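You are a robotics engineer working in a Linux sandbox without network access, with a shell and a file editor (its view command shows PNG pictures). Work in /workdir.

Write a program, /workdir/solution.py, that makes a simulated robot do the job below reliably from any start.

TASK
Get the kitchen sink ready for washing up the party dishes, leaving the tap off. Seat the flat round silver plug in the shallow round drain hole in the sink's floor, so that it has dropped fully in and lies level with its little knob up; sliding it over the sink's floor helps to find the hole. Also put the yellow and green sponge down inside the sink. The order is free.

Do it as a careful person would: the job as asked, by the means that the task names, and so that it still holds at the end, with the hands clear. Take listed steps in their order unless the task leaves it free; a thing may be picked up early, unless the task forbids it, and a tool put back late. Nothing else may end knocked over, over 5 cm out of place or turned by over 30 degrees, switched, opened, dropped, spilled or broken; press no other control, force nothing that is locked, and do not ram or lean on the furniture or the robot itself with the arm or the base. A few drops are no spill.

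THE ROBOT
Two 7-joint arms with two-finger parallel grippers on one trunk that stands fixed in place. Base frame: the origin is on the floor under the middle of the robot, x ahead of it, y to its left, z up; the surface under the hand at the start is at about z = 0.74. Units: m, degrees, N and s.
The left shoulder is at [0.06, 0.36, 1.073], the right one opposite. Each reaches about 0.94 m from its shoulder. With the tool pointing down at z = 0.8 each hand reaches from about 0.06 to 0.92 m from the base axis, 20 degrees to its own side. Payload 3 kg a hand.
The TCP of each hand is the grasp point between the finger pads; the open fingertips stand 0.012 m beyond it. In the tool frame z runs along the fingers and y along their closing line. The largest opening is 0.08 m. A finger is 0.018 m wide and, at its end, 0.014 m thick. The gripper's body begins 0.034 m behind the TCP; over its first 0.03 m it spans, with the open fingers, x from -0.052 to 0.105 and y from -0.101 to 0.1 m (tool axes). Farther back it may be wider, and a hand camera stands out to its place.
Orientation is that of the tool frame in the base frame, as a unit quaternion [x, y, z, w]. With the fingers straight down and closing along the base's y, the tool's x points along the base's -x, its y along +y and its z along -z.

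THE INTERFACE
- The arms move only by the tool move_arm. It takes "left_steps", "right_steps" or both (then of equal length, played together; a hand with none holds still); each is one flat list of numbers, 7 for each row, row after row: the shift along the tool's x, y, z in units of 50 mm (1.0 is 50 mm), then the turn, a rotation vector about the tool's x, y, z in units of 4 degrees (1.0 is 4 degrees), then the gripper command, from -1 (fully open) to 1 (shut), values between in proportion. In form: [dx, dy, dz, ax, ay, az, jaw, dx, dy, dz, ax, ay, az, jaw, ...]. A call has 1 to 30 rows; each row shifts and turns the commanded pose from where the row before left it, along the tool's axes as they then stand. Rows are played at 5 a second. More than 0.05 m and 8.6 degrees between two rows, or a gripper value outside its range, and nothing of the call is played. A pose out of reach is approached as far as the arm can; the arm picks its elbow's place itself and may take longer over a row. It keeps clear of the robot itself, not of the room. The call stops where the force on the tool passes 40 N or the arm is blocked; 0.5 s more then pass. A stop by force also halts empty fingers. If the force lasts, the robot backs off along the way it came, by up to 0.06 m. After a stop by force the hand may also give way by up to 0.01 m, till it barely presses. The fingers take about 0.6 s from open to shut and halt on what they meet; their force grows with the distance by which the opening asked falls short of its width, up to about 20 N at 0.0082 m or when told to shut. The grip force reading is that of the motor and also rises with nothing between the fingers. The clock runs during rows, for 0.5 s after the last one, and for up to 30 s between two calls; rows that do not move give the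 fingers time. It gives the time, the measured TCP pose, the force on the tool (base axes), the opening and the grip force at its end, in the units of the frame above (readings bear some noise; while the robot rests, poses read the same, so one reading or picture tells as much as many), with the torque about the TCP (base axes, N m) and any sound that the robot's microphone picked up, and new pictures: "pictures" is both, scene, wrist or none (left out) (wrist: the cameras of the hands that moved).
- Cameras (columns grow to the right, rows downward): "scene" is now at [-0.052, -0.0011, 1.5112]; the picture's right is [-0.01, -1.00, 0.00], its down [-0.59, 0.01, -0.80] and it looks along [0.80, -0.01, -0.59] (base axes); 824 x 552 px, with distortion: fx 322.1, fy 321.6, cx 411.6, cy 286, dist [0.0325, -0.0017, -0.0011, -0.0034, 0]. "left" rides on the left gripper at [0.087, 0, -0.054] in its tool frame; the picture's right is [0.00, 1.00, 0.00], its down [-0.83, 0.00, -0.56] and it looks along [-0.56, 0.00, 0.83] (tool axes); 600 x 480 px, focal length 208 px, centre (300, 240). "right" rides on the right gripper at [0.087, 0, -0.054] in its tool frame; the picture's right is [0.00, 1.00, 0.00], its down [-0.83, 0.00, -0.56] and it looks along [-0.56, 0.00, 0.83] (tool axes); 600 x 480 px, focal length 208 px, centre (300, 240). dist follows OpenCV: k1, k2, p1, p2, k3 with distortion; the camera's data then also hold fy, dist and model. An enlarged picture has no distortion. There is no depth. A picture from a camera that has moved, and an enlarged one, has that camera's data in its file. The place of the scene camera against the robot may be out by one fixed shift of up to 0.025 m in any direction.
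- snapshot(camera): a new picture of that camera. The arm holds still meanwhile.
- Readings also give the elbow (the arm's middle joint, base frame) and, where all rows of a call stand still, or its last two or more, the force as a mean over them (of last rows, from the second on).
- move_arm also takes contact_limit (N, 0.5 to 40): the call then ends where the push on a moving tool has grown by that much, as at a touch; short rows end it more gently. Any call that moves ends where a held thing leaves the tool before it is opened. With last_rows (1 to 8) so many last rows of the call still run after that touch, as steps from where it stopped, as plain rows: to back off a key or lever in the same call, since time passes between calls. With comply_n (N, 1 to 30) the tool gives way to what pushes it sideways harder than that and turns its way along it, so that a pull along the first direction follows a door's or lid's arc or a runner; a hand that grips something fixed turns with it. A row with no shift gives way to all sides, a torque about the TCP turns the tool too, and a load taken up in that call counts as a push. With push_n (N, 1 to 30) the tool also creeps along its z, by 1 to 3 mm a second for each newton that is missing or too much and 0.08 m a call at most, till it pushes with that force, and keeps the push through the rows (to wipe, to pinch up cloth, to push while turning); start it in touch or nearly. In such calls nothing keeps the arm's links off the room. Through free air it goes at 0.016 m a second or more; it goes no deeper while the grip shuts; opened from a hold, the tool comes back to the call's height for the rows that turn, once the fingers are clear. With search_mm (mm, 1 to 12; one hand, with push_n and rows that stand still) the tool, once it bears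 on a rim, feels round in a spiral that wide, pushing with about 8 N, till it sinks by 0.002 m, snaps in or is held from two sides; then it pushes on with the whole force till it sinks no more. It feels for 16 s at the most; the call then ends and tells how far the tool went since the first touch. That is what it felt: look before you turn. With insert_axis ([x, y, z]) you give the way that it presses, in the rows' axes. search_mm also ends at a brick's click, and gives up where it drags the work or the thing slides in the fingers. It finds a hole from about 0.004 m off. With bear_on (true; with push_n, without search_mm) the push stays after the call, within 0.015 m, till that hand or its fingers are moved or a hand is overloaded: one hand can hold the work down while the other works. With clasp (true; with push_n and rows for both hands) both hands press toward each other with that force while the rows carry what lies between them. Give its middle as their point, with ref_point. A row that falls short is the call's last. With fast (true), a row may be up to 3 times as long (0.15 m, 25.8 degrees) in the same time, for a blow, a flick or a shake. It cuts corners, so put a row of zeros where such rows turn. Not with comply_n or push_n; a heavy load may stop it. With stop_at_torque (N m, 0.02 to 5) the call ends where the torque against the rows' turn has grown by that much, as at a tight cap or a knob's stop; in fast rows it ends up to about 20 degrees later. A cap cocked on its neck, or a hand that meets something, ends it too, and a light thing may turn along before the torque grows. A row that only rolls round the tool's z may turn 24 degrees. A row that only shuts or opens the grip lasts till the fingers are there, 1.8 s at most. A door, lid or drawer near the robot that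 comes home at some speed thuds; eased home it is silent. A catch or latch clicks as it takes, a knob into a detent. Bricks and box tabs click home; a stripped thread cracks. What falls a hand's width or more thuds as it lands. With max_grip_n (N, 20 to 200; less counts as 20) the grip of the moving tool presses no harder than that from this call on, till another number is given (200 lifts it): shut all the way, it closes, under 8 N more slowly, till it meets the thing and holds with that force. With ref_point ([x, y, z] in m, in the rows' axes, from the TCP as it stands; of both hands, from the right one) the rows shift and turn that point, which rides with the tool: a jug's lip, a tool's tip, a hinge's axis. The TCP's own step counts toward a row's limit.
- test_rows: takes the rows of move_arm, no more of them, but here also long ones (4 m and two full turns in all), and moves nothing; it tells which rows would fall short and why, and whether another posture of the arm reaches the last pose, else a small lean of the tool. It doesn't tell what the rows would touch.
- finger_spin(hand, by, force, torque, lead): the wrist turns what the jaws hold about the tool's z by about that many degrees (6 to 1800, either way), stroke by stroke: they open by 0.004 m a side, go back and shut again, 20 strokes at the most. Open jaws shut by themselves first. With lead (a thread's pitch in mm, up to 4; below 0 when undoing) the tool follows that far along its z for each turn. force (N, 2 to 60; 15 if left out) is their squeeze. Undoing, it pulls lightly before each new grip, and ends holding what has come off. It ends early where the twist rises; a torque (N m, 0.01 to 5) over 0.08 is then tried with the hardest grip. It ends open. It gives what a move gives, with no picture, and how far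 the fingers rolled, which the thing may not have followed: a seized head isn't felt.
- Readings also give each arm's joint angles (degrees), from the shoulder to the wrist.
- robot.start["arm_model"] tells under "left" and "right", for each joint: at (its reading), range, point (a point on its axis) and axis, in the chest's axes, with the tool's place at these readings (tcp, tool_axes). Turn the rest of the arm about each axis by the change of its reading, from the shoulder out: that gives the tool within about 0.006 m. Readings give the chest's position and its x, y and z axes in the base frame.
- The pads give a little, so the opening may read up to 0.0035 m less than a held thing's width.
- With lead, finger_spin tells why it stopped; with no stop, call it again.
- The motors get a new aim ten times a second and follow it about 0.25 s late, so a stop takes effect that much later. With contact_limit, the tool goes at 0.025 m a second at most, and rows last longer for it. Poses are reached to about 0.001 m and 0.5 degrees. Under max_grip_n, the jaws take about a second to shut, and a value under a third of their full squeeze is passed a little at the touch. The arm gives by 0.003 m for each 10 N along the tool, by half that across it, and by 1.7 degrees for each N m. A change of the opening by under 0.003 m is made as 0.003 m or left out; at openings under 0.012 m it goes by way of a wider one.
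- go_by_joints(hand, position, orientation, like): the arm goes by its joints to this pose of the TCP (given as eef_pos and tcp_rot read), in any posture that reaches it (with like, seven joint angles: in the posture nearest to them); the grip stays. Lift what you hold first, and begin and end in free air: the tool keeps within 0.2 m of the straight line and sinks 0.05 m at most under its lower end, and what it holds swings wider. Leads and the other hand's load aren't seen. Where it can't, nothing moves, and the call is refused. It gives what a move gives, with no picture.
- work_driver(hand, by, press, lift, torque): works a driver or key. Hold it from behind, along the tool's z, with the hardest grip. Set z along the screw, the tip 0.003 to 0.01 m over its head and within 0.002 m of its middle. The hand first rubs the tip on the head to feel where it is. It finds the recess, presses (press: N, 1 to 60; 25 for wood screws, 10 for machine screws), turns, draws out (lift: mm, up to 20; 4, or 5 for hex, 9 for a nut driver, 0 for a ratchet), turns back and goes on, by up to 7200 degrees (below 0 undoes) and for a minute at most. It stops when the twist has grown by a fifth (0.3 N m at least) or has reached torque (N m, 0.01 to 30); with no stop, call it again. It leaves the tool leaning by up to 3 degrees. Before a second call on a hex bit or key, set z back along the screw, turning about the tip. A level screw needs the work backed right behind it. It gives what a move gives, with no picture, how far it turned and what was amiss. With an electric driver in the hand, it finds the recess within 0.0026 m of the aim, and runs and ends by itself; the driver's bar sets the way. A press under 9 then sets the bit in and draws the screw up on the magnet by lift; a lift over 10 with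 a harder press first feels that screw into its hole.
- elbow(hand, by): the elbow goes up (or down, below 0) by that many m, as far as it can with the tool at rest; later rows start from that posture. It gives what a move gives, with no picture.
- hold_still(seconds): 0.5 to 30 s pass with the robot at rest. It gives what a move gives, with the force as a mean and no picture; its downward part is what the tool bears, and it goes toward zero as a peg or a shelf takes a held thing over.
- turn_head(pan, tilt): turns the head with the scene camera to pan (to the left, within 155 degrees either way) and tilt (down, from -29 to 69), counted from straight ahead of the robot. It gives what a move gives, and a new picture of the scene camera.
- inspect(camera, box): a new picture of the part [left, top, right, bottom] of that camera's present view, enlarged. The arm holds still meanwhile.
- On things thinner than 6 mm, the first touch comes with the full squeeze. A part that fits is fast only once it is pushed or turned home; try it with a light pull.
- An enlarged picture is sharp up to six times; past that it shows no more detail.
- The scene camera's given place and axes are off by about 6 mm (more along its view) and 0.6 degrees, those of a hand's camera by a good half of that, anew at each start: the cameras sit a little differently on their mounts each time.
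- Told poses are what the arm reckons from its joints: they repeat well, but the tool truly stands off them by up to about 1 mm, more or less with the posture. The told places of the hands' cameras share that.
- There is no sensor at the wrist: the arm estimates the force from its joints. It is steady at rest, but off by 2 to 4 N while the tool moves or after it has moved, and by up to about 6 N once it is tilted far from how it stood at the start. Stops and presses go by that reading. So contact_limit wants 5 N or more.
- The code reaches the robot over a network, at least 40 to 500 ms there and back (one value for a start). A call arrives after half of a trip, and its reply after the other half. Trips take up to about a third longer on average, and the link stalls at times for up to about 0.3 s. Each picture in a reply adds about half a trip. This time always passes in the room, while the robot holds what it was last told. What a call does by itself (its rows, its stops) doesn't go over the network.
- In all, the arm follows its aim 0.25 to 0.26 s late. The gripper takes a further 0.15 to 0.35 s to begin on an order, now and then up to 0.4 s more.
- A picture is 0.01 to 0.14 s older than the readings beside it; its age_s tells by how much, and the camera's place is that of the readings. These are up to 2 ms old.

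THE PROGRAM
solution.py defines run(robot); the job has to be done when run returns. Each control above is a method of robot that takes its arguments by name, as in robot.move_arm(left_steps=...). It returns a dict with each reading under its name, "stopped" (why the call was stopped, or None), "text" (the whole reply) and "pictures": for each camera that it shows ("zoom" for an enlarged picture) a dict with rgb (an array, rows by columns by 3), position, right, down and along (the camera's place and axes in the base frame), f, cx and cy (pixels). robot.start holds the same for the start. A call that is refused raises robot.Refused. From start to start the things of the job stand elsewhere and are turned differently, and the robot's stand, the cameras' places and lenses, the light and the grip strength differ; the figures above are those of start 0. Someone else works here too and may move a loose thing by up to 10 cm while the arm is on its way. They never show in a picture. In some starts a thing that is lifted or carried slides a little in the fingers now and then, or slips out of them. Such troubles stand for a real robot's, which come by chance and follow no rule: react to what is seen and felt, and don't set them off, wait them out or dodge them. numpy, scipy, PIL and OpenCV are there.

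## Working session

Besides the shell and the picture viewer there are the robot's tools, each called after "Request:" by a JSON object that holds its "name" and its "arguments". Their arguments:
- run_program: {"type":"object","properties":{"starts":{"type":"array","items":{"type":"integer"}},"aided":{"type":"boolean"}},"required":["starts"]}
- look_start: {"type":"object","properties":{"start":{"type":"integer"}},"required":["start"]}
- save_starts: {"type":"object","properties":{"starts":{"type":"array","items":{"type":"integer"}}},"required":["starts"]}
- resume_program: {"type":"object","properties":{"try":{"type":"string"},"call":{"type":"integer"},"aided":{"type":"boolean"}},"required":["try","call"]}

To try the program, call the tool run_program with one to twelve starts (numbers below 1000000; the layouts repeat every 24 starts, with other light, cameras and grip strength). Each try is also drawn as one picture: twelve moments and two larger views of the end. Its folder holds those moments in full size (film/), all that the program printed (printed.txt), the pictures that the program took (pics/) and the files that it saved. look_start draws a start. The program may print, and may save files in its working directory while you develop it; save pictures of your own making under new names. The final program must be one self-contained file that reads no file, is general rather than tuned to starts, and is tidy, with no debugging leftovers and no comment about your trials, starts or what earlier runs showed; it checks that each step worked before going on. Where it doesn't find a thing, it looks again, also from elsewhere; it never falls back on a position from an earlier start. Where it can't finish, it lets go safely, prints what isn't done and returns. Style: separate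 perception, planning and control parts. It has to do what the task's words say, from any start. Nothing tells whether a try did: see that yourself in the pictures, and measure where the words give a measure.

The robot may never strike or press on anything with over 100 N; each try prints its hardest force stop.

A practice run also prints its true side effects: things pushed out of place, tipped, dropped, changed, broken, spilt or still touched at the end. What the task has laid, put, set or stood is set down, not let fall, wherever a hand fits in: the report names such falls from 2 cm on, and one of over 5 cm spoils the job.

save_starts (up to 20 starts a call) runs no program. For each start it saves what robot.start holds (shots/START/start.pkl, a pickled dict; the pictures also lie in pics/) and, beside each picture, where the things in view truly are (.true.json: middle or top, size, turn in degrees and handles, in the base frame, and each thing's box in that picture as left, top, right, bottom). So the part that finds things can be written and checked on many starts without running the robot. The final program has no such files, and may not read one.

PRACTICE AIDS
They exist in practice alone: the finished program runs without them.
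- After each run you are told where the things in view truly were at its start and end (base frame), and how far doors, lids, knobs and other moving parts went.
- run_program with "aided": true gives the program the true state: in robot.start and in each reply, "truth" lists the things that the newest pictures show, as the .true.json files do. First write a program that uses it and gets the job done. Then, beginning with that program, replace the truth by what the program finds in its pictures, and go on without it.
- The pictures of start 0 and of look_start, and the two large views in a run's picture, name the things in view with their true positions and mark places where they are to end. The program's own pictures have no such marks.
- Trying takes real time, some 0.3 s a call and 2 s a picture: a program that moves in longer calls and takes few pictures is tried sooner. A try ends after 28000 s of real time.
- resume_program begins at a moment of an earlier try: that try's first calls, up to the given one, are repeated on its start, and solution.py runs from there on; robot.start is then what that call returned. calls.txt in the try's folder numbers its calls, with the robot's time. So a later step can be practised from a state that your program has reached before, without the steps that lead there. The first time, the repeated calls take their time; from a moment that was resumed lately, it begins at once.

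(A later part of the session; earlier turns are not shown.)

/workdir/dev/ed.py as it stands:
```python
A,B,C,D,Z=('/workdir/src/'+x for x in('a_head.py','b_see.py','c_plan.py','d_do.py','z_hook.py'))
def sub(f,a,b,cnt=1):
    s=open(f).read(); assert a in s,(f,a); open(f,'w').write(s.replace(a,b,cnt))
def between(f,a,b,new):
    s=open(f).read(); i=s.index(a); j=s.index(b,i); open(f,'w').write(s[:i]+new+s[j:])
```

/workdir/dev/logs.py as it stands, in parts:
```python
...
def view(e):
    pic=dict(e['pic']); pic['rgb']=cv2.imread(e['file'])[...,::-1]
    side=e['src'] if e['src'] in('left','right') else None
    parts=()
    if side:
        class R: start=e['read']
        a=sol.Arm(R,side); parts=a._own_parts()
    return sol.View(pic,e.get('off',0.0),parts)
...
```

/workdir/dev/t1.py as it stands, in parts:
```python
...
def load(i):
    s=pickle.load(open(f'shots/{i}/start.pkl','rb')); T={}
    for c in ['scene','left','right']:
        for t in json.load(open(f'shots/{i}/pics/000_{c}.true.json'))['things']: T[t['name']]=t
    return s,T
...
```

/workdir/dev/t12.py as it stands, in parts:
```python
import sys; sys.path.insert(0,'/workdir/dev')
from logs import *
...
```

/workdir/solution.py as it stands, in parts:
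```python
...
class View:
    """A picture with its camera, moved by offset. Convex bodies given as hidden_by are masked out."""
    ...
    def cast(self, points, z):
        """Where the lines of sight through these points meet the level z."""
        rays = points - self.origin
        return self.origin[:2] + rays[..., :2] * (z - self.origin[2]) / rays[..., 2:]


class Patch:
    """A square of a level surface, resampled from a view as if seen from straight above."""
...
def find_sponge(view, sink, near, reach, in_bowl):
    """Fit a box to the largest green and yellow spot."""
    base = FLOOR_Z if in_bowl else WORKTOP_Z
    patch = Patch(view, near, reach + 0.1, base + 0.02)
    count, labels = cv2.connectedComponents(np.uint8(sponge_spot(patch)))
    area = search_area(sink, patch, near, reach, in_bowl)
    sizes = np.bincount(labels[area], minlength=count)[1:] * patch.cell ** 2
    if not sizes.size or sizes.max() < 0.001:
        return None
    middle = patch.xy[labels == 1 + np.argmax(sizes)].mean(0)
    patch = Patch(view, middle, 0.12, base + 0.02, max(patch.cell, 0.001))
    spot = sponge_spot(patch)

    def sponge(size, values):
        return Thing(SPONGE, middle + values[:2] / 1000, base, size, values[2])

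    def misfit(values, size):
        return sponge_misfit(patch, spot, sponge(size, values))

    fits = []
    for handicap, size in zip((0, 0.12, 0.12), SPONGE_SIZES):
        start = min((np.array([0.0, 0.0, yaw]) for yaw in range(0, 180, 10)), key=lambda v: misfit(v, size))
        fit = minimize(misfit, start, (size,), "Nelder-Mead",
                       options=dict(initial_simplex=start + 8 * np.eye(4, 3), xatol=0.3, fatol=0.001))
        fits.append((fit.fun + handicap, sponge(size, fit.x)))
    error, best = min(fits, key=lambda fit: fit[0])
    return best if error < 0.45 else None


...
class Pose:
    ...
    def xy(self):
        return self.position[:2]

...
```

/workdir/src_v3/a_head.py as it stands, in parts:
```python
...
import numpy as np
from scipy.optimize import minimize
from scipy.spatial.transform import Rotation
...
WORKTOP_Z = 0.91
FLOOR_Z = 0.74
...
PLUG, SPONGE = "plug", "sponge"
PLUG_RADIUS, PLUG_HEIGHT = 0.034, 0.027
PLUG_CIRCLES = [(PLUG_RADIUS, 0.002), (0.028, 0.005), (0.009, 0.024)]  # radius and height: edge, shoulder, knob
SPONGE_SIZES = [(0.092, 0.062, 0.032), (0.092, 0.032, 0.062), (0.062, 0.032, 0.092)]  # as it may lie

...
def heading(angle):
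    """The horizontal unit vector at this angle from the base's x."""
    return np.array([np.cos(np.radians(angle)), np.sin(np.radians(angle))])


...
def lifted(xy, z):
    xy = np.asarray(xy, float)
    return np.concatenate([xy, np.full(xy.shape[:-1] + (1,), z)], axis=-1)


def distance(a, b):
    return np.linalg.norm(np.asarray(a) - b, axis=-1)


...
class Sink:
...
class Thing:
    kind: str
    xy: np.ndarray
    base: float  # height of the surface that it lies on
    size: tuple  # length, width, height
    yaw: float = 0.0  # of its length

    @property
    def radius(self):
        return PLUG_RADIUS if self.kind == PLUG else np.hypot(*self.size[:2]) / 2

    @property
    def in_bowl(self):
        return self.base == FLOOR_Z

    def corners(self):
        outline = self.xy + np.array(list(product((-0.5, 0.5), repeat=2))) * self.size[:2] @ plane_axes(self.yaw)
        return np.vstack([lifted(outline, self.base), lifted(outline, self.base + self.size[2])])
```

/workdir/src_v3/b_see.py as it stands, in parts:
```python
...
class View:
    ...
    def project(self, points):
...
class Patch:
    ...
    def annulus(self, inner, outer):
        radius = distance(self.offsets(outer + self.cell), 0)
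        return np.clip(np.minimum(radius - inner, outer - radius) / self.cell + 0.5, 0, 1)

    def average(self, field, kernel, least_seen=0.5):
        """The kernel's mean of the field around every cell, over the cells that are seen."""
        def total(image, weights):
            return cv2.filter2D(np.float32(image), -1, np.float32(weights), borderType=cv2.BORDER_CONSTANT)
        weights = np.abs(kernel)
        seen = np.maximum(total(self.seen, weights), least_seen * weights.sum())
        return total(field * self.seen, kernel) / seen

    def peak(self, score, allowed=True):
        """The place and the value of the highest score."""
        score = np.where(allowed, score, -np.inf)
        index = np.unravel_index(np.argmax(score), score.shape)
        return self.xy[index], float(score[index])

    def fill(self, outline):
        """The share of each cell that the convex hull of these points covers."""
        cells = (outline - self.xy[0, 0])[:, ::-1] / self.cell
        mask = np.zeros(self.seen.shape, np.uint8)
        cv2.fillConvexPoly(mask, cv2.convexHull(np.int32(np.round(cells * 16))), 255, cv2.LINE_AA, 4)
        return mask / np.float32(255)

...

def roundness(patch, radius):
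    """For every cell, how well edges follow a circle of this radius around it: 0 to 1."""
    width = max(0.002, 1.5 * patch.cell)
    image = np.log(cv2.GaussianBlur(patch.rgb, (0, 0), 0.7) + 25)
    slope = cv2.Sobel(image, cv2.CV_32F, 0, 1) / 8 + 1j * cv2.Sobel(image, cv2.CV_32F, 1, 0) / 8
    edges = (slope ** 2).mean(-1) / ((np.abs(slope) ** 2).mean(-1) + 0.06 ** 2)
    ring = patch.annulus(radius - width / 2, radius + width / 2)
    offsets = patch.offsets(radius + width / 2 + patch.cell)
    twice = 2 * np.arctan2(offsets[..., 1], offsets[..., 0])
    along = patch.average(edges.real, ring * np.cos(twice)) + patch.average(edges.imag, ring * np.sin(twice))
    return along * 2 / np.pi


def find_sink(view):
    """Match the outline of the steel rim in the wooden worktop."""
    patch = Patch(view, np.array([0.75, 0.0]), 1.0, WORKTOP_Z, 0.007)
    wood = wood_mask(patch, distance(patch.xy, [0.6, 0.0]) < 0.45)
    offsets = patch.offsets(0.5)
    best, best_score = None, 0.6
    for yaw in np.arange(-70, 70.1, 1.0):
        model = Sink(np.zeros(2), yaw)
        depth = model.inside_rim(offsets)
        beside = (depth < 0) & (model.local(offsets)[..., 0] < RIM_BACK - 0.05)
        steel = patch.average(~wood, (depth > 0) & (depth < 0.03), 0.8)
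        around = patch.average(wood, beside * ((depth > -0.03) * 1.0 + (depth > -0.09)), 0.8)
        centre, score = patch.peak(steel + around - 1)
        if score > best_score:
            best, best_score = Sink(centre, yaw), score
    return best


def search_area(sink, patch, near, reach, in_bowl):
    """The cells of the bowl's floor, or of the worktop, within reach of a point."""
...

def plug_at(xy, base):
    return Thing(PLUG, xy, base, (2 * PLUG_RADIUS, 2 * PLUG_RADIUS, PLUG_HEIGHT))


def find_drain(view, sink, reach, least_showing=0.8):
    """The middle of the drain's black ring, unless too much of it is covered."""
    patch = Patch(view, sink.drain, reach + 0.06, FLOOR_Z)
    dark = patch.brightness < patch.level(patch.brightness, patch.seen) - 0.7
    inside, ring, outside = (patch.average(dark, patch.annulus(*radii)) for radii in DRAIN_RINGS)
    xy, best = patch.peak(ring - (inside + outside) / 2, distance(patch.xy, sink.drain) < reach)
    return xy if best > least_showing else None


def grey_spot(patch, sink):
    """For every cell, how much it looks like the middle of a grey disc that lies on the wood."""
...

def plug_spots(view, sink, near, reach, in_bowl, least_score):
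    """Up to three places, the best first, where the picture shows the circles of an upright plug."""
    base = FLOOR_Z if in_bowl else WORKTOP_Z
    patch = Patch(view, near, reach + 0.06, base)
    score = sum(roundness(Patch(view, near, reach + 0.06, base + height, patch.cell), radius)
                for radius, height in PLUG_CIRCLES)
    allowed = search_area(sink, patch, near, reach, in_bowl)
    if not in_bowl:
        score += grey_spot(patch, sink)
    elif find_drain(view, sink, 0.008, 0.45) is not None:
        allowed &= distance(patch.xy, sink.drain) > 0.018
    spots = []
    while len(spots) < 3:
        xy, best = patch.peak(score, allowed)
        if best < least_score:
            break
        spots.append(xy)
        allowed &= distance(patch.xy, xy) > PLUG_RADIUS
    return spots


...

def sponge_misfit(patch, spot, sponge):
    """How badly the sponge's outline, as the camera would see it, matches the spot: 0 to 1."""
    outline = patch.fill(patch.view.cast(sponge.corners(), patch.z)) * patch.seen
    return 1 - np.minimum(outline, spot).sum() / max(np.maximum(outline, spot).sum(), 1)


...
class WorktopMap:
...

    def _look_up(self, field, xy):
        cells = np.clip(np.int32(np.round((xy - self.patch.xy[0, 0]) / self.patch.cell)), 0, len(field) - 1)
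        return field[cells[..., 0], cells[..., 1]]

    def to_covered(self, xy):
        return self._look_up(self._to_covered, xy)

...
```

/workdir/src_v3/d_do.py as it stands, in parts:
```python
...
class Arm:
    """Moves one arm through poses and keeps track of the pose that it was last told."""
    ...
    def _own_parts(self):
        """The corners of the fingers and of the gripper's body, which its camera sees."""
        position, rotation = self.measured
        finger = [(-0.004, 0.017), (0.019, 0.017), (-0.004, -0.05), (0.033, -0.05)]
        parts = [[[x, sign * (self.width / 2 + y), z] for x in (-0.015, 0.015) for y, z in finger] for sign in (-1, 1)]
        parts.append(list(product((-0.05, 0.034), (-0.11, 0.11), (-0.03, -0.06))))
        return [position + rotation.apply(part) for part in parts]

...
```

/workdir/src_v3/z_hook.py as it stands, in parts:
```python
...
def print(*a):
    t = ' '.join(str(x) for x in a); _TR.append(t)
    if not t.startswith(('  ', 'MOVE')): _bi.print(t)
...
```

View /tmp/m.png

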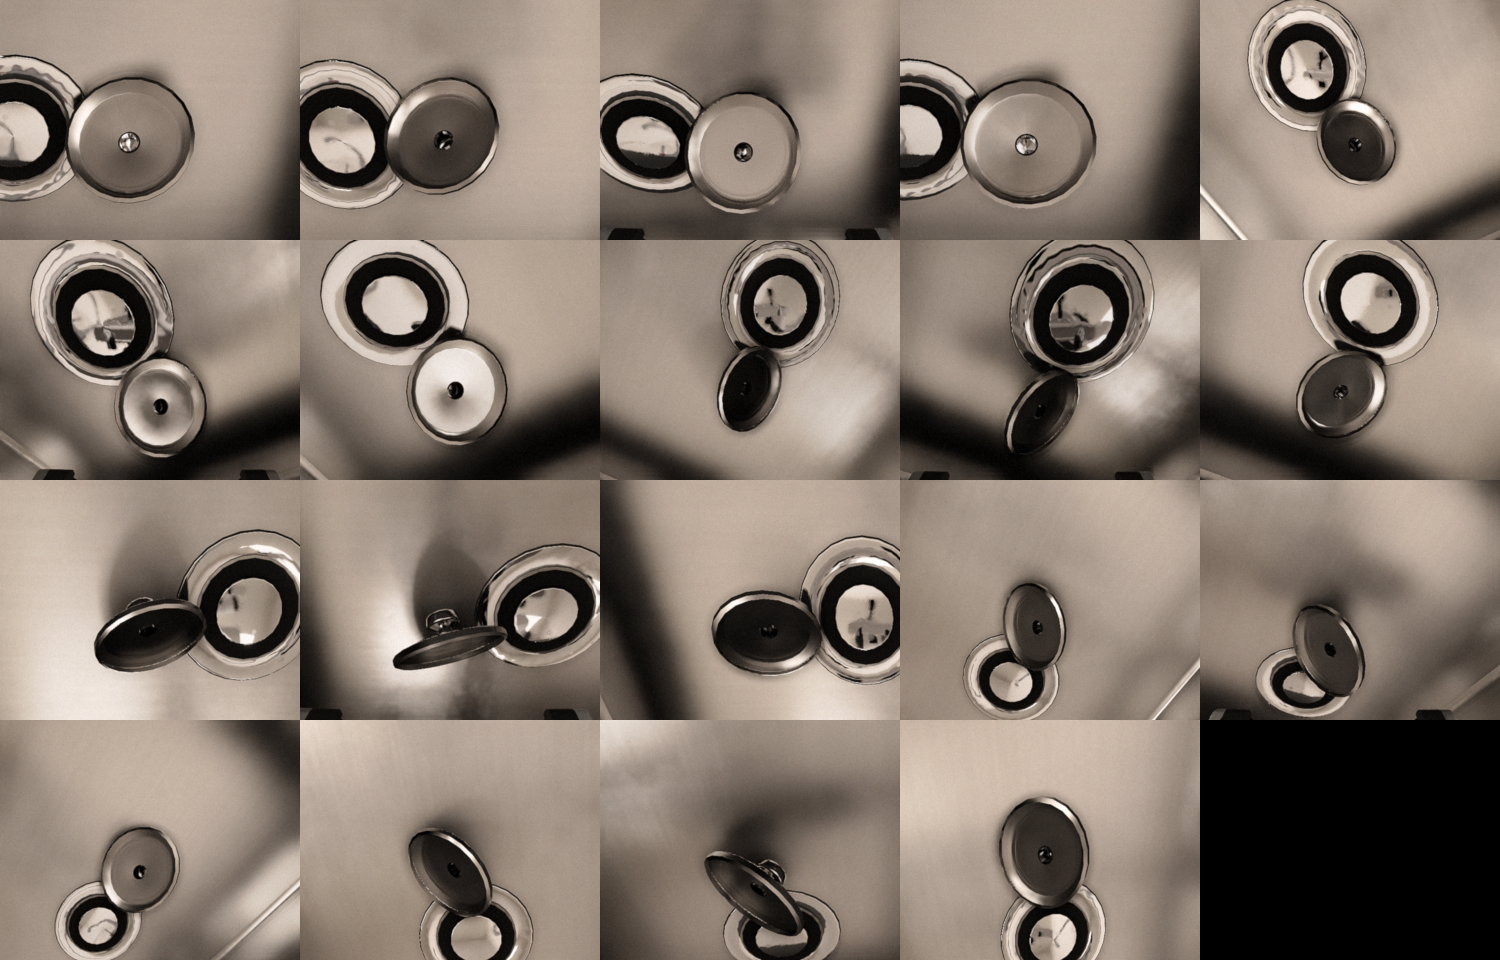

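```bash
cd /workdir && cat > dev/t13.py <<'E'
import pickle, numpy as np, cv2, sys
sys.path.insert(0,'/workdir')
from solution import *
D=pickle.load(open('runs/025_start305/over.pkl','rb'))
def edges(patch):
    image = np.log(cv2.GaussianBlur(patch.rgb, (0, 0), 0.7) + 25)
    slope = cv2.Sobel(image, cv2.CV_32F, 0, 1) / 8 + 1j * cv2.Sobel(image, cv2.CV_32F, 1, 0) / 8
    e=(slope ** 2).mean(-1) / ((np.abs(slope) ** 2).mean(-1) + 0.06 ** 2)
    return cv2.GaussianBlur(np.float32(np.dstack([e.real,e.imag])),(0,0),1.0)
def circle(c,d,tilt,r,h,K=48):
    R=Rotation.from_euler('yz',[tilt,d],degrees=True)
    a=np.linspace(0,2*np.pi,K,endpoint=False)
    return c+R.apply(np.column_stack([r*np.cos(a),r*np.sin(a),np.full(K,h)]))
def score(p,E,pts):
    q=(p.view.cast(pts,p.z)-p.xy[0,0])/p.cell
    t=np.roll(q,-1,0)-np.roll(q,1,0); t=t[:,0]+1j*t[:,1]
    v=cv2.remap(E,np.float32(q[None,:,::-1]),None,cv2.INTER_LINEAR)[0]
    return (-(v[:,0]+1j*v[:,1])*np.conj(t*t)/np.abs(t)).real.sum()/np.abs(t).sum()
P=[Patch(View(d['zoom']),np.array([0.812,-0.279]),0.07,0.767,0.0005) for d in D]; E=[edges(p) for p in P]
fits=[]
for p,e in zip(P,E):
    f=lambda v:-score(p,e,circle(np.array([0.812+v[0]/1000,-0.279+v[1]/1000,0.767]),v[2],138,0.034,0.002))
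    best=min(([a,b,c] for a in range(-6,7,2) for b in range(-6,7,2) for c in range(0,45,5)),key=f)
    r=minimize(f,best,method='Nelder-Mead',options=dict(initial_simplex=np.array(best)+np.eye(4,3)))
    print(np.round(r.x,1),round(-r.fun,2)); fits.append(r.x)
S=np.zeros((19,36))
hs=np.arange(-10,9)/1000; rs=np.arange(1,37)/1000
for p,e,v in zip(P,E,fits):
    for i,h in enumerate(hs):
        for j,r in enumerate(rs):
            S[i,j]+=score(p,e,circle(np.array([0.812+v[0]/1000,-0.279+v[1]/1000,0.767]),v[2],138,r,h))/len(P)
np.set_printoptions(linewidth=250)
print('   ',np.arange(1,37)); 
for h,s in zip(hs,S): print('%3d'%round(h*1000),np.int32(np.maximum(s,0)*100))
E
python3 dev/t13.py
```

```text
[ 1.9 -4.5 31.8] 0.58
[ 1.5 -3.9 29.9] 0.68
[ 1.5 -5.6 37. ] 0.61
[ 0.4 -2.   0.5] 0.63
[ 2.7 -1.4 22.8] 0.61
[0.8 2.2 4.4] 0.67
[2.2 1.7 5.1] 0.71
[ 2.4  1.9 26.1] 0.75
[ 2.3  1.2 26.8] 0.63
[ 1.6  2.1 22.5] 0.71
[-2.5  2.2 23.3] 0.75
[-2.4  2.3 23.5] 0.62
[-1.   1.4 25.6] 0.75
[-2.8 -3.8 25.1] 0.67
[-2.4 -2.5 27.5] 0.63
[-2.5 -4.1 30.1] 0.63
[-3.9 -1.8 26.2] 0.64
[-4.2 -1.6 22.4] 0.72
[-3.6 -1.9 24.4] 0.68
    [ 1  2  3  4  5  6  7  8  9 10 11 12 13 14 15 16 17 18 19 20 21 22 23 24 25 26 27 28 29 30 31 32 33 34 35 36]
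-10 [ 4  3  3  3  3  3  4  5  6  7  8  9  9  8  8  8  9  8  8  9  9  9  9  9  9 10 11 11 11 11 10  9  9  8  8  8]
 -9 [ 5  7  7  5  3  4  3  4  6  6  7  8  9  9  8  8  9  9  9  8  9  9  9  9 10 11 12 12 12 13 12 11 11 10 10 10]
 -8 [ 8  7  5  3  3  3  3  4  5  7  8  7  8  8  8  9  9  9  9  8  9 10 10 10 10 12 13 14 15 15 15 14 13 12 12 11]
 -7 [ 6  7  4  2  4  4  5  5  5  7  7  7  6  7  8  8  9  9  9  9 10 11 12 12 12 12 14 15 16 17 17 17 15 14 14 13]
 -6 [ 5  6  4  4  4  4  6  7  7  6  6  7  7  8  9  9  8  9 10 10 10 10 11 12 13 13 14 16 18 19 20 20 18 17 16 14]
 -5 [ 4  6  4  5  5  5  6  7  8  8  8  8  8  9  9  8  8  8  9 10 10 10 11 12 13 14 16 18 20 22 23 24 23 21 17 15]
 -4 [ 7  6  5  5  5  6  7  6  6  6  7  7  7  7  7  8  9  9  9 10 11 10 11 12 13 14 16 18 22 24 27 28 28 24 19 17]
 -3 [ 4  4  4  4  4  5  6  7  8  7  7  8  7  7  7  8 10 11 11 11 11 11  9 11 12 13 15 18 22 27 32 35 33 26 20 19]
 -2 [ 3  2  3  2  3  3  4  6  7  8  8  8  8  8  9 10 11 11 12 12 12 12 11 10 11 12 14 17 21 28 38 43 39 29 23 20]
 -1 [ 4  4  4  3  3  3  4  4  4  5  5  5  6  7  8  9 11 12 12 12 13 14 13 12 11 11 13 17 21 30 44 50 45 36 28 21]
  0 [ 6  6  5  4  4  4  5  4  4  3  3  4  6  7  7  7  8 10 11 12 12 12 13 12 12 11 12 16 23 32 50 56 50 46 34 24]
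  1 [ 6  5  5  5  5  6  6  5  5  5  4  4  5  5  6  6  7  8 10 11 12 12 12 13 12 11 11 16 23 33 51 57 55 58 43 27]
  2 [ 7  5  6  6  5  5  4  4  4  4  5  5  4  4  4  5  6  7  8 10 12 13 14 14 14 14 16 21 25 30 41 48 56 66 50 30]
  3 [ 9  6  7  6  6  4  4  4  5  5  5  4  3  3  3  3  5  6  7  8 10 12 15 18 19 20 21 25 26 29 36 45 55 59 48 31]
  4 [ 9  7  7  8  7  6  7  6  6  6  4  3  2  2  3  3  4  5  5  7  8 11 14 19 24 27 27 27 26 28 33 41 50 53 44 32]
  5 [ 9  9 11 12 11 10  9  7  5  3  3  3  3  4  4  4  4  4  4  6  8 10 14 19 25 31 32 28 26 26 30 38 46 47 39 32]
  6 [ 8 11 14 18 20 17 12  8  5  3  2  2  2  3  3  4  5  5  6  7  8 10 13 17 23 31 36 33 28 26 29 34 38 37 33 30]
  7 [ 7 10 13 22 31 28 16  7  3  2  1  1  2  3  4  5  5  5  5  6  7 10 13 16 21 30 40 41 33 28 28 28 27 26 26 26]
  8 [ 7  8 12 24 37 38 20  6  2  1  1  2  3  3  4  4  4  4  5  7  9 11 13 16 19 26 40 45 38 30 25 24 21 20 21 21]
```

```bash
cd /workdir && cat >> dev/t13.py <<'E'
print('joint')
def views(off):
    return [View(d['zoom'],Rotation.from_quat(d['rot']).apply(off)) for d in D]
def sc(p,E,pts,shift):
    return score(p,E,pts-shift)
R=[Rotation.from_quat(d['rot']) for d in D]
def total(v,detail=False):
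    c=np.array([0.812,-0.279,0.767])+v[:3]/1000; off=np.array([v[5],v[6],0])/1000
    tilt_off=v[7:9]
    out=[]
    for p,e,r in zip(P,E,R):
        dist=np.linalg.norm(p.view.origin-c)
        sh=r.apply(off)+dist*np.radians(tilt_off[0])*p.view.axes[0]*0+0
        out.append([sc(p,e,circle(c,v[3],v[4],rr/1000,h/1000),sh) for rr,h in ((v[9],0),(v[10],v[11]),(v[12],v[13]))])
    return np.array(out) if detail else -np.mean(out)
v=np.array([-0.5,-1,-1.5,25,138,-2,-2.5,0,0,34,28,5,5.5,6.])
for it in range(2):
    r=minimize(total,v,method='Powell',options=dict(xtol=0.05,ftol=1e-3,maxfev=1500)); v=r.x; print(np.round(v,1),r.fun)
print(np.round(total(v,True),2))
tiles=[]
c=np.array([0.812,-0.279,0.767])+v[:3]/1000
for d,r in zip(D,R):
    vw=View(d['zoom'],r.apply([v[5]/1000,v[6]/1000,0])); im=np.uint8(d['zoom']['rgb']).copy()
    for rr,h in ((v[9],0),(v[10],v[11]),(v[12],v[13])):
        for q in vw.project(circle(c,v[3],v[4],rr/1000,h/1000,24)): cv2.circle(im,tuple(np.int32(q)),2,(255,0,0),-1)
    q=np.int32(vw.project(c)); im=cv2.getRectSubPix(im,(300,300),(float(q[0]),float(q[1]))); tiles.append(im)
while len(tiles)%5: tiles.append(tiles[0]*0)
cv2.imwrite('/tmp/m.png',np.vstack([np.hstack(tiles[i:i+5]) for i in range(0,len(tiles),5)])[...,::-1])
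E
python3 dev/t13.py | sed -n '/joint/,$p'
```

```text
joint
[ -0.2  -0.8  -0.8  23.2 137.9   1.6   3.1   0.    0.   31.8  33.9   1.3   5.7   8. ] -0.5933285666271377
[ -0.2  -0.8  -0.7  23.3 138.1   1.6   3.2   0.    0.   31.8  33.9   1.4   5.8   8.5] -0.5975410703608268
[[0.77 0.57 0.59]
 [0.73 0.63 0.41]
 [0.59 0.53 0.74]
 [0.78 0.52 0.68]
 [0.69 0.61 0.35]
 [0.72 0.57 0.71]
 [0.77 0.58 0.66]
 [0.69 0.71 0.15]
 [0.66 0.64 0.24]
 [0.72 0.67 0.39]
 [0.67 0.72 0.26]
 [0.66 0.6  0.43]
 [0.7  0.67 0.26]
 [0.63 0.66 0.58]
 [0.63 0.65 0.56]
 [0.76 0.62 0.66]
 [0.56 0.63 0.39]
 [0.7  0.7  0.43]
 [0.67 0.66 0.51]]
```

View /tmp/m.png

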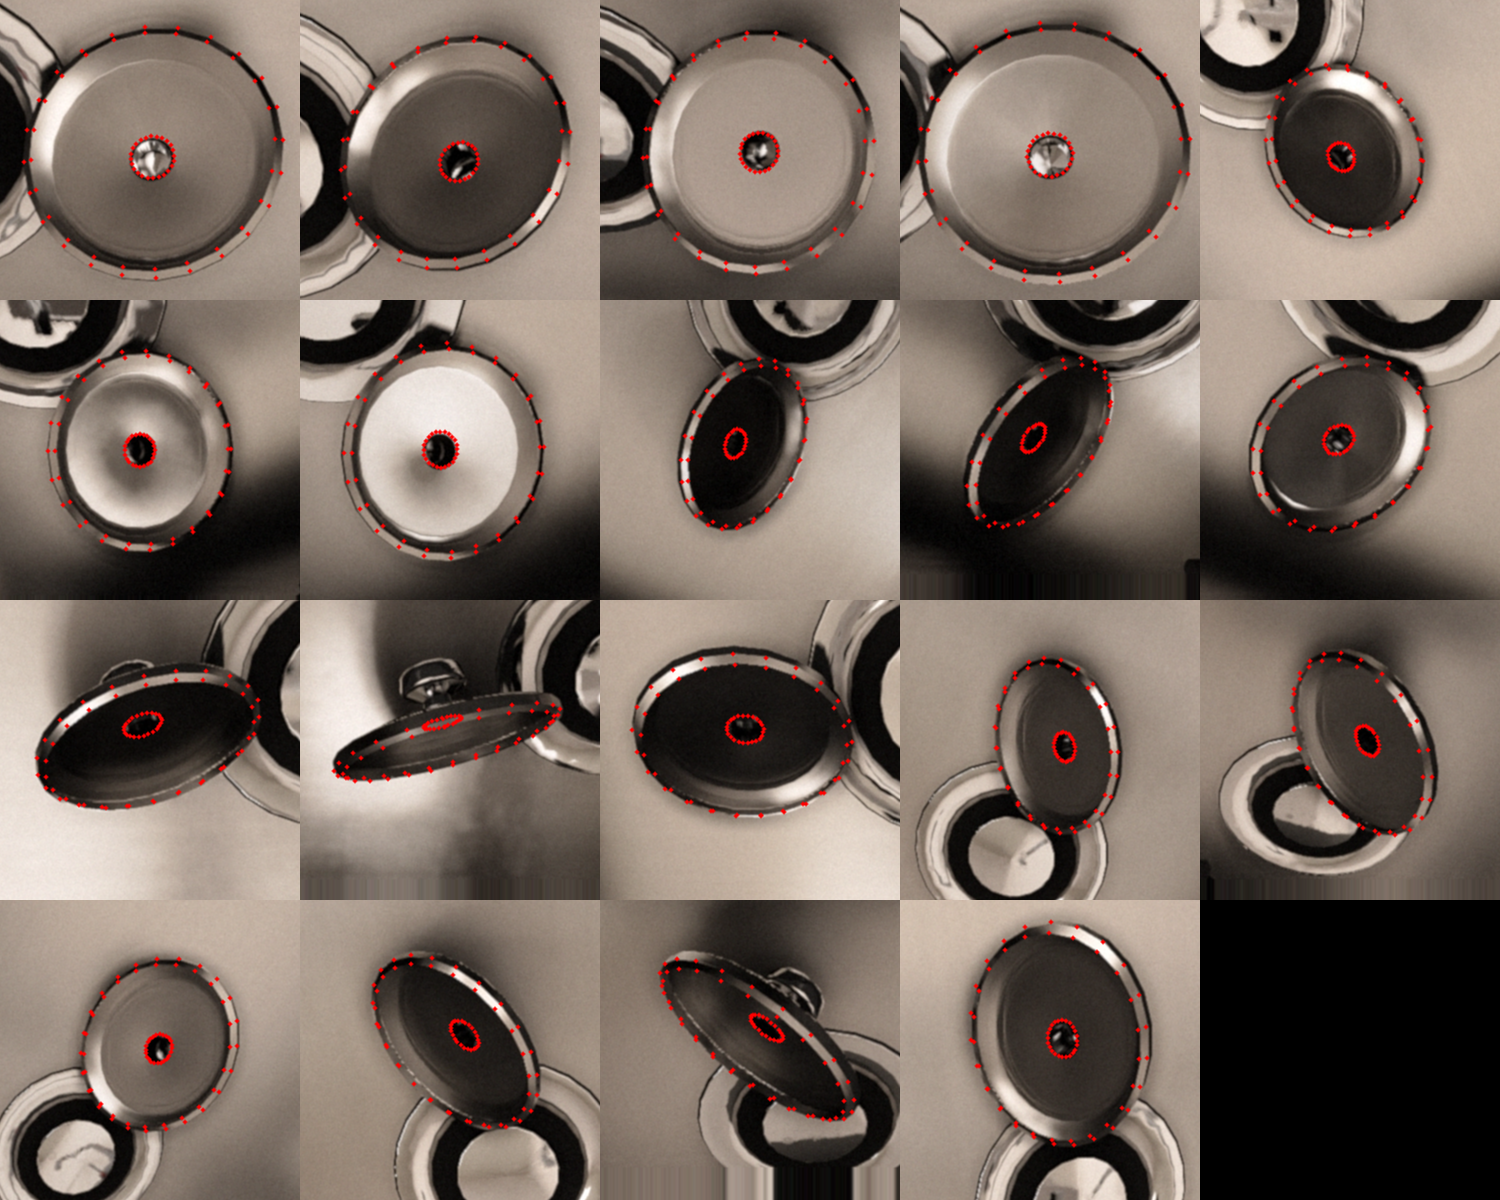

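```bash
cd /workdir && cat dev/logs.py; nproc; sed -n 1,40p dev/t11.py
```

```text
"""Load the logged views of a run: yields (entry, View, file)"""
import pickle,glob,json,os,sys,numpy as np,cv2
sys.path.insert(0,'/workdir')
import importlib
def S():
    src=''.join(open('/workdir/src/'+f).read() for f in ('a_head.py','b_see.py','c_plan.py','d_do.py'))
    import types; m=types.ModuleType('sol'); sys.modules['sol']=m; exec(compile(src,'sol','exec'),m.__dict__); return m
sol=S()
from scipy.spatial.transform import Rotation
def entries(run):
    L=pickle.load(open(run+'/log.pkl','rb'))
    files=sorted(f for f in glob.glob(run+'/pics/*.png') if not os.path.basename(f).startswith('000_'))
    if len(files)!=len(L): print('mismatch',run,len(files),len(L)); files=files[-len(L):]
    for e,f in zip(L,files):
        e['file']=f; yield e
def view(e):
    pic=dict(e['pic']); pic['rgb']=cv2.imread(e['file'])[...,::-1]
    side=e['src'] if e['src'] in('left','right') else None
    parts=()
    if side:
        class R: start=e['read']
        a=sol.Arm(R,side); parts=a._own_parts()
    return sol.View(pic,e.get('off',0.0),parts)
def runs(pat='*'):
    return [r for r in sorted(glob.glob('/workdir/runs/'+pat)) if os.path.exists(r+'/log.pkl')]
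if __name__=='__main__':
    for r in runs(sys.argv[1]):
        for e in entries(r):
            s=e['src']; rd=e['read']
            print(e['file'][14:],[(c[0],c[5]) for c in e['calls']], s in('left','right') and (rd[s+'_eef_pos'],rd[s+'_gripper_width']))
2
import sys; sys.path.insert(0,'/workdir/dev')
from logs import *; from mont import mont
s=sol; ims=[]
for r,n in (('013_start13',33),('013_start7',27),('013_start22',64),('014_start106',73),('017_start48',229),('017_start57',282),('014_start100',69),('014_start107',43)):
    e=[e for e in entries('/workdir/runs/'+r) if e['n']==n][0]; v=view(e); side=e['src']
    near=np.array(e['read'][side+'_eef_pos'][:2])
    p=s.Patch(v,near,0.06,s.FLOOR_Z,0.0003)
    im=np.uint8(p.rgb[...,::-1]).copy(); im[~p.seen]//=3
    for R in (0.034,0.045):
        for a in range(0,360,15):
            c=(0.06+R*s.heading(a))/0.0003; cv2.circle(im,(int(c[1]),int(c[0])),1,(0,0,255),-1)
    ims.append(im)
mont(ims,'/tmp/m.png',4,400,400)
```

```bash
cd /workdir && python3 - <<'E'
import sys; sys.path.insert(0,'dev')
from ed import *
sub(A,'''SPONGE_SIZES =''','''UNDERSIDE_CIRCLES = [(PLUG_RADIUS, 0.0015), (0.027, 0.008), (0.006, 0.0085)]  # edge, hollow, stub
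OVERTURNED_TILT, OVERTURNED_MIDDLE = 138, 0.026  # leaning on its knob: the tilt, and the height of the disc's middle
SPONGE_SIZES =''')
sub(A,'''    yaw: float = 0.0  # of its length
''','''    yaw: float = 0.0  # of its length; of an overturned plug, toward its raised edge
    overturned: bool = False
''')
between(B,'def roundness(','def find_sink(','''def edge_field(patch):
    """For every cell, a complex number at twice the angle of the slope: of size 1 on a clear edge, 0 on none."""
    image = np.log(cv2.GaussianBlur(patch.rgb, (0, 0), 0.7) + 25)
    slope = cv2.Sobel(image, cv2.CV_32F, 0, 1) / 8 + 1j * cv2.Sobel(image, cv2.CV_32F, 1, 0) / 8
    return (slope ** 2).mean(-1) / ((np.abs(slope) ** 2).mean(-1) + 0.06 ** 2)


def roundness(patch, radius):
    """For every cell, how well edges follow a circle of this radius around it: 0 to 1."""
    width = max(0.002, 1.5 * patch.cell)
    edges = edge_field(patch)
    ring = patch.annulus(radius - width / 2, radius + width / 2)
    offsets = patch.offsets(radius + width / 2 + patch.cell)
    twice = 2 * np.arctan2(offsets[..., 1], offsets[..., 0])
    along = patch.average(edges.real, ring * np.cos(twice)) + patch.average(edges.imag, ring * np.sin(twice))
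    return along * 2 / np.pi


def underside_match(patch, allowed):
    """For a lattice of the allowed cells, how well edges follow the circles of an overturned plug, and at what yaw."""
    stride = max(round(0.001 / patch.cell), int(np.sqrt(allowed.sum() / 6000)), 1)
    lattice = tuple(stride * index for index in np.nonzero(allowed[::stride, ::stride]))
    edges = gaussian_filter(edge_field(patch) * patch.seen, stride / 2)
    middles, yaws = lifted(patch.xy[lattice], patch.z)[:, None], np.arange(0, 360, 10)
    totals = np.zeros((len(middles), len(yaws)))
    for (column, yaw), (radius, height) in product(enumerate(yaws), UNDERSIDE_CIRCLES):
        circle = lifted(radius * heading(np.arange(0, 360, 15)).T, height)
        circle = Rotation.from_euler("yz", [OVERTURNED_TILT, yaw], degrees=True).apply(circle)
        outline = patch.view.cast(middles + circle, patch.z)
        tangent = (np.roll(outline, 1, 1) - np.roll(outline, -1, 1)) @ [1, 1j]
        along = -(patch.look_up(edges, outline) * tangent.conj() ** 2).real
        totals[:, column] += along.sum(1) / (np.abs(tangent) ** 2).sum(1)
    score, yaw = np.zeros((2,) + allowed.shape)
    score[lattice], yaw[lattice] = totals.max(1), yaws[totals.argmax(1)]
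    return score, yaw


''')
sub(A,'from scipy.optimize','from scipy.ndimage import gaussian_filter\nfrom scipy.optimize')
sub(B,'''    def fill(self, outline):''','''    def look_up(self, field, xy):
        """The field's values at these points."""
        cells = np.clip(np.int32(np.round((xy - self.xy[0, 0]) / self.cell)), 0, len(field) - 1)
        return field[cells[..., 0], cells[..., 1]]

    def fill(self, outline):''')
between(B,'    def _look_up(self, field, xy):','    def to_covered','')
sub(B,'self._look_up(','self.patch.look_up(',3)
between(B,'def plug_at(','def find_drain(','')
between(B,'def plug_spots(','def sponge_misfit(','''def plug_matches(view, sink, near, reach, in_bowl, overturned):
    """The three plugs that fit the picture best, the very best first, each after its score."""
    base = FLOOR_Z if in_bowl else WORKTOP_Z
    patch = Patch(view, near, reach + 0.06, base + (OVERTURNED_MIDDLE if overturned else 0))
    allowed = search_area(sink, patch, near, reach, in_bowl)
    if in_bowl and find_drain(view, sink, 0.008, 0.45) is not None:
        allowed &= distance(patch.xy, sink.drain) > 0.018
    if overturned:
        score, yaws = underside_match(patch, allowed)
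    else:
        score = sum(roundness(Patch(view, near, reach + 0.06, base + height, patch.cell), radius)
                    for radius, height in PLUG_CIRCLES)
        yaws = np.zeros_like(score)
    if not in_bowl:
        score += grey_spot(patch, sink)
    size = (2 * PLUG_RADIUS, 2 * PLUG_RADIUS, 2 * OVERTURNED_MIDDLE if overturned else PLUG_HEIGHT)
    matches = []
    for _ in range(3):
        xy, best = patch.peak(score, allowed)
        matches.append((best, Thing(PLUG, xy, base, size, patch.look_up(yaws, xy), overturned)))
        allowed &= distance(patch.xy, xy) > PLUG_RADIUS
    return matches


def find_plug(view, sink, near, reach, in_bowl, least_score=1.15, lying=(False, True)):
    """The plug, upright or overturned, whichever fits better."""
    score, plug = max((plug_matches(view, sink, near, reach, in_bowl, overturned)[0] for overturned in lying),
                      key=lambda match: match[0])
    return plug if score > least_score else None


''')
E
cat > dev/t14.py <<'E'
import sys,time; sys.path.insert(0,'/workdir/dev')
from logs import *; s=sol
D=pickle.load(open('/workdir/runs/025_start305/over.pkl','rb'))
sink=s.Sink(np.array([0.793,-0.34]),0.0); c=np.array([0.8118,-0.2798])
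for d in D:
    off=Rotation.from_quat(d['rot']).apply([0.0016,0.0032,0])
    class R: start={'right_eef_pos':d['pos'],'right_tcp_rot':d['rot'],'right_gripper_width':d['width']}
    parts=s.Arm(R,'right')._own_parts()
    w,z=s.View(d['wide'],off,parts),s.View(d['zoom'],off,parts)
    f=lambda m:'%.2f %s y%d'%(m[0],np.round((m[1].xy-c)*1000).astype(int),m[1].yaw)
    t=time.time(); W=s.plug_matches(w,sink,sink.centre,0.26,True,True); t1=time.time()-t
    t=time.time(); Z=s.plug_matches(z,sink,c+0.004,0.015,True,True); t2=time.time()-t
    t=time.time(); N=s.plug_matches(w,sink,c+0.004,0.04,True,True); t3=time.time()-t
    U=s.plug_matches(z,sink,c+0.004,0.015,True,False)
    print('z%.2f wide'%d['pos'][2],f(W[0]),'(2nd %.2f)'%W[1][0],'| near',f(N[0]),'| zoom',f(Z[0]),'| upright',f(U[0]),'| t %.1f %.1f %.1f'%(t1,t3,t2))
E
python3 dev/t14.py
```

```text
z1.00 wide 1.57 [ 139 -153] y180 (2nd 1.50) | near 1.38 [-1  1] y20 | zoom 1.61 [1 0] y20 | upright 0.79 [18  8] y0 | t 0.7 0.2 0.1
z1.00 wide 1.29 [  46 -263] y90 (2nd 1.24) | near 1.71 [ 0 -1] y30 | zoom 1.53 [0 0] y20 | upright 0.83 [10  3] y0 | t 0.7 0.2 0.1
z0.83 wide 1.37 [ 31 143] y270 (2nd 1.31) | near 1.93 [-1  0] y20 | zoom 1.66 [0 0] y30 | upright 0.60 [3 6] y0 | t 1.2 1.0 0.1
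z0.95 wide 1.63 [ 133 -173] y180 (2nd 1.57) | near 1.56 [-1  1] y10 | zoom 1.60 [1 0] y30 | upright 0.64 [2 4] y0 | t 0.9 0.2 0.1
z1.00 wide 1.54 [ 1 -2] y30 (2nd 1.25) | near 1.82 [ 0 -1] y30 | zoom 1.50 [ 0 -1] y30 | upright 0.77 [11  5] y0 | t 1.2 0.2 0.1
z0.83 wide 1.23 [-1  0] y10 (2nd 1.17) | near 1.84 [0 0] y20 | zoom 1.85 [0 1] y20 | upright 0.64 [10  7] y0 | t 1.4 0.9 0.1
z0.95 wide 1.78 [ 45 130] y270 (2nd 1.73) | near 2.09 [ 1 -1] y20 | zoom 1.96 [1 0] y30 | upright 0.68 [3 3] y0 | t 0.8 0.2 0.1
z1.00 wide 1.29 [-62 143] y270 (2nd 1.11) | near 1.57 [-1  1] y10 | zoom 1.47 [ 1 -1] y30 | upright 0.58 [-3 11] y0 | t 0.6 0.2 0.1
z0.83 wide 1.21 [-1  1] y20 (2nd 1.02) | near 1.68 [0 1] y20 | zoom 1.28 [ 0 -1] y20 | upright 0.32 [12  3] y0 | t 1.1 0.8 0.1
z0.95 wide 1.64 [-82 133] y270 (2nd 1.49) | near 1.98 [1 2] y10 | zoom 1.67 [0 0] y20 | upright 0.61 [ 4 19] y0 | t 0.8 0.2 0.1
z1.00 wide 1.74 [ -75 -262] y90 (2nd 1.48) | near 1.55 [-2  4] y20 | zoom 1.39 [-1  1] y20 | upright 0.41 [8 3] y0 | t 0.6 0.2 0.1
z0.83 wide 1.75 [-14 137] y270 (2nd 1.33) | near 1.45 [-3  6] y30 | zoom 1.36 [ 1 -4] y20 | upright 0.35 [19  5] y0 | t 0.9 0.8 0.1
z0.95 wide 1.60 [-82 144] y270 (2nd 1.42) | near 1.56 [ 1 -2] y30 | zoom 1.63 [ 1 -1] y30 | upright 0.58 [-2 15] y0 | t 0.9 0.3 0.1
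z1.00 wide 1.63 [  53 -256] y90 (2nd 1.53) | near 1.78 [-1 -1] y30 | zoom 1.68 [0 0] y20 | upright 0.52 [ 1 -8] y0 | t 0.5 0.2 0.1
z0.83 wide 1.53 [ -7 -69] y70 (2nd 1.33) | near 1.83 [-1  1] y20 | zoom 1.59 [-1  1] y20 | upright 0.36 [ 8 10] y0 | t 0.7 0.9 0.1
z0.95 wide 1.70 [   6 -255] y90 (2nd 1.68) | near 1.63 [-1 -1] y30 | zoom 1.81 [0 0] y20 | upright 0.91 [11  3] y0 | t 0.8 0.3 0.1
z1.00 wide 2.02 [ -97 -252] y90 (2nd 1.77) | near 1.53 [-2  3] y20 | zoom 1.66 [-1  0] y20 | upright 0.42 [10  6] y0 | t 1.2 0.2 0.1
z0.83 wide 1.57 [-10 -60] y50 (2nd 1.52) | near 1.76 [-1  2] y20 | zoom 1.30 [0 0] y20 | upright 0.19 [14 14] y0 | t 0.9 0.9 0.1
z0.95 wide 1.49 [-107 -256] y90 (2nd 1.40) | near 1.98 [1 0] y30 | zoom 1.76 [0 0] y20 | upright 0.79 [10  4] y0 | t 0.8 0.3 0.1
```

```bash
cd /workdir && python3 - <<'E'
import sys; sys.path.insert(0,'dev')
from ed import *
sub(B,'''        along = -(patch.look_up(edges, outline) * tangent.conj() ** 2).real
        totals[:, column] += along.sum(1) / (np.abs(tangent) ** 2).sum(1)
''','''        wanted = -tangent.conj() / tangent
        wanted -= wanted.mean(1, keepdims=True)  # so that straight edges count for nothing
        totals[:, column] += (patch.look_up(edges, outline) * wanted).real.mean(1)
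''')
E
python3 dev/t14.py
```

```text
z1.00 wide 1.37 [ -9 -63] y50 (2nd 0.93) | near 1.36 [-1  1] y20 | zoom 1.62 [1 0] y20 | upright 0.79 [18  8] y0 | t 0.7 0.2 0.1
z1.00 wide 1.15 [ -6 -51] y300 (2nd 1.14) | near 1.69 [ 0 -1] y30 | zoom 1.51 [0 0] y20 | upright 0.83 [10  3] y0 | t 0.7 0.2 0.1
z0.83 wide 1.27 [0 1] y10 (2nd 0.77) | near 1.88 [-1  1] y10 | zoom 1.64 [0 0] y30 | upright 0.60 [3 6] y0 | t 1.3 1.1 0.1
z0.95 wide 1.16 [ -9 -70] y30 (2nd 1.01) | near 1.57 [-1  1] y10 | zoom 1.62 [1 0] y30 | upright 0.64 [2 4] y0 | t 1.0 0.2 0.1
z1.00 wide 1.49 [ 1 -2] y40 (2nd 1.06) | near 1.78 [0 0] y20 | zoom 1.49 [ 0 -1] y30 | upright 0.77 [11  5] y0 | t 1.4 0.2 0.1
z0.83 wide 1.17 [-1  0] y20 (2nd 0.98) | near 1.85 [0 0] y20 | zoom 1.88 [0 1] y20 | upright 0.64 [10  7] y0 | t 1.5 1.0 0.1
z0.95 wide 1.41 [ 6 -4] y90 (2nd 1.25) | near 2.01 [1 1] y20 | zoom 1.89 [1 0] y30 | upright 0.68 [3 3] y0 | t 0.9 0.2 0.1
z1.00 wide 0.97 [ 27 -70] y100 (2nd 0.93) | near 1.39 [-1 -1] y20 | zoom 1.30 [ 1 -1] y30 | upright 0.58 [-3 11] y0 | t 0.7 0.2 0.1
z0.83 wide 0.99 [ 32 -68] y180 (2nd 0.69) | near 1.13 [-1  1] y20 | zoom 0.98 [0 0] y30 | upright 0.32 [12  3] y0 | t 1.1 1.0 0.1
z0.95 wide 1.22 [  2 -79] y10 (2nd 1.18) | near 1.83 [1 2] y10 | zoom 1.51 [1 0] y30 | upright 0.61 [ 4 19] y0 | t 0.9 0.2 0.1
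z1.00 wide 1.09 [ 29 -57] y180 (2nd 0.68) | near 1.02 [-2  4] y20 | zoom 1.04 [-1  0] y20 | upright 0.41 [8 3] y0 | t 0.7 0.2 0.1
z0.83 wide 0.84 [ 36 -42] y230 (2nd 0.34) | near 0.70 [-3  5] y40 | zoom 0.46 [14  1] y50 | upright 0.35 [19  5] y0 | t 1.0 0.9 0.1
z0.95 wide 1.07 [-1  0] y20 (2nd 0.96) | near 1.37 [ 1 -2] y30 | zoom 1.44 [ 1 -1] y30 | upright 0.58 [-2 15] y0 | t 1.0 0.3 0.1
z1.00 wide 0.94 [-2  2] y20 (2nd 0.93) | near 1.60 [-1  2] y20 | zoom 1.51 [0 0] y20 | upright 0.52 [ 1 -8] y0 | t 0.6 0.2 0.1
z0.83 wide 0.91 [0 1] y20 (2nd 0.53) | near 1.54 [-1  1] y20 | zoom 1.25 [0 1] y20 | upright 0.36 [ 8 10] y0 | t 0.8 0.9 0.1
z0.95 wide 1.17 [ -5 -50] y290 (2nd 1.14) | near 1.61 [-1 -1] y30 | zoom 1.80 [0 0] y20 | upright 0.91 [11  3] y0 | t 0.9 0.3 0.1
z1.00 wide 1.05 [  6 -38] y330 (2nd 0.88) | near 1.18 [-2  2] y20 | zoom 1.38 [-1  0] y20 | upright 0.42 [10  6] y0 | t 1.3 0.2 0.1
z0.83 wide 0.72 [  1 -32] y270 (2nd 0.38) | near 1.03 [-1  2] y20 | zoom 0.83 [-1  1] y20 | upright 0.19 [14 14] y0 | t 1.0 0.9 0.1
z0.95 wide 1.34 [0 1] y20 (2nd 1.15) | near 1.91 [1 0] y30 | zoom 1.70 [0 0] y20 | upright 0.79 [10  4] y0 | t 0.9 0.3 0.1
```

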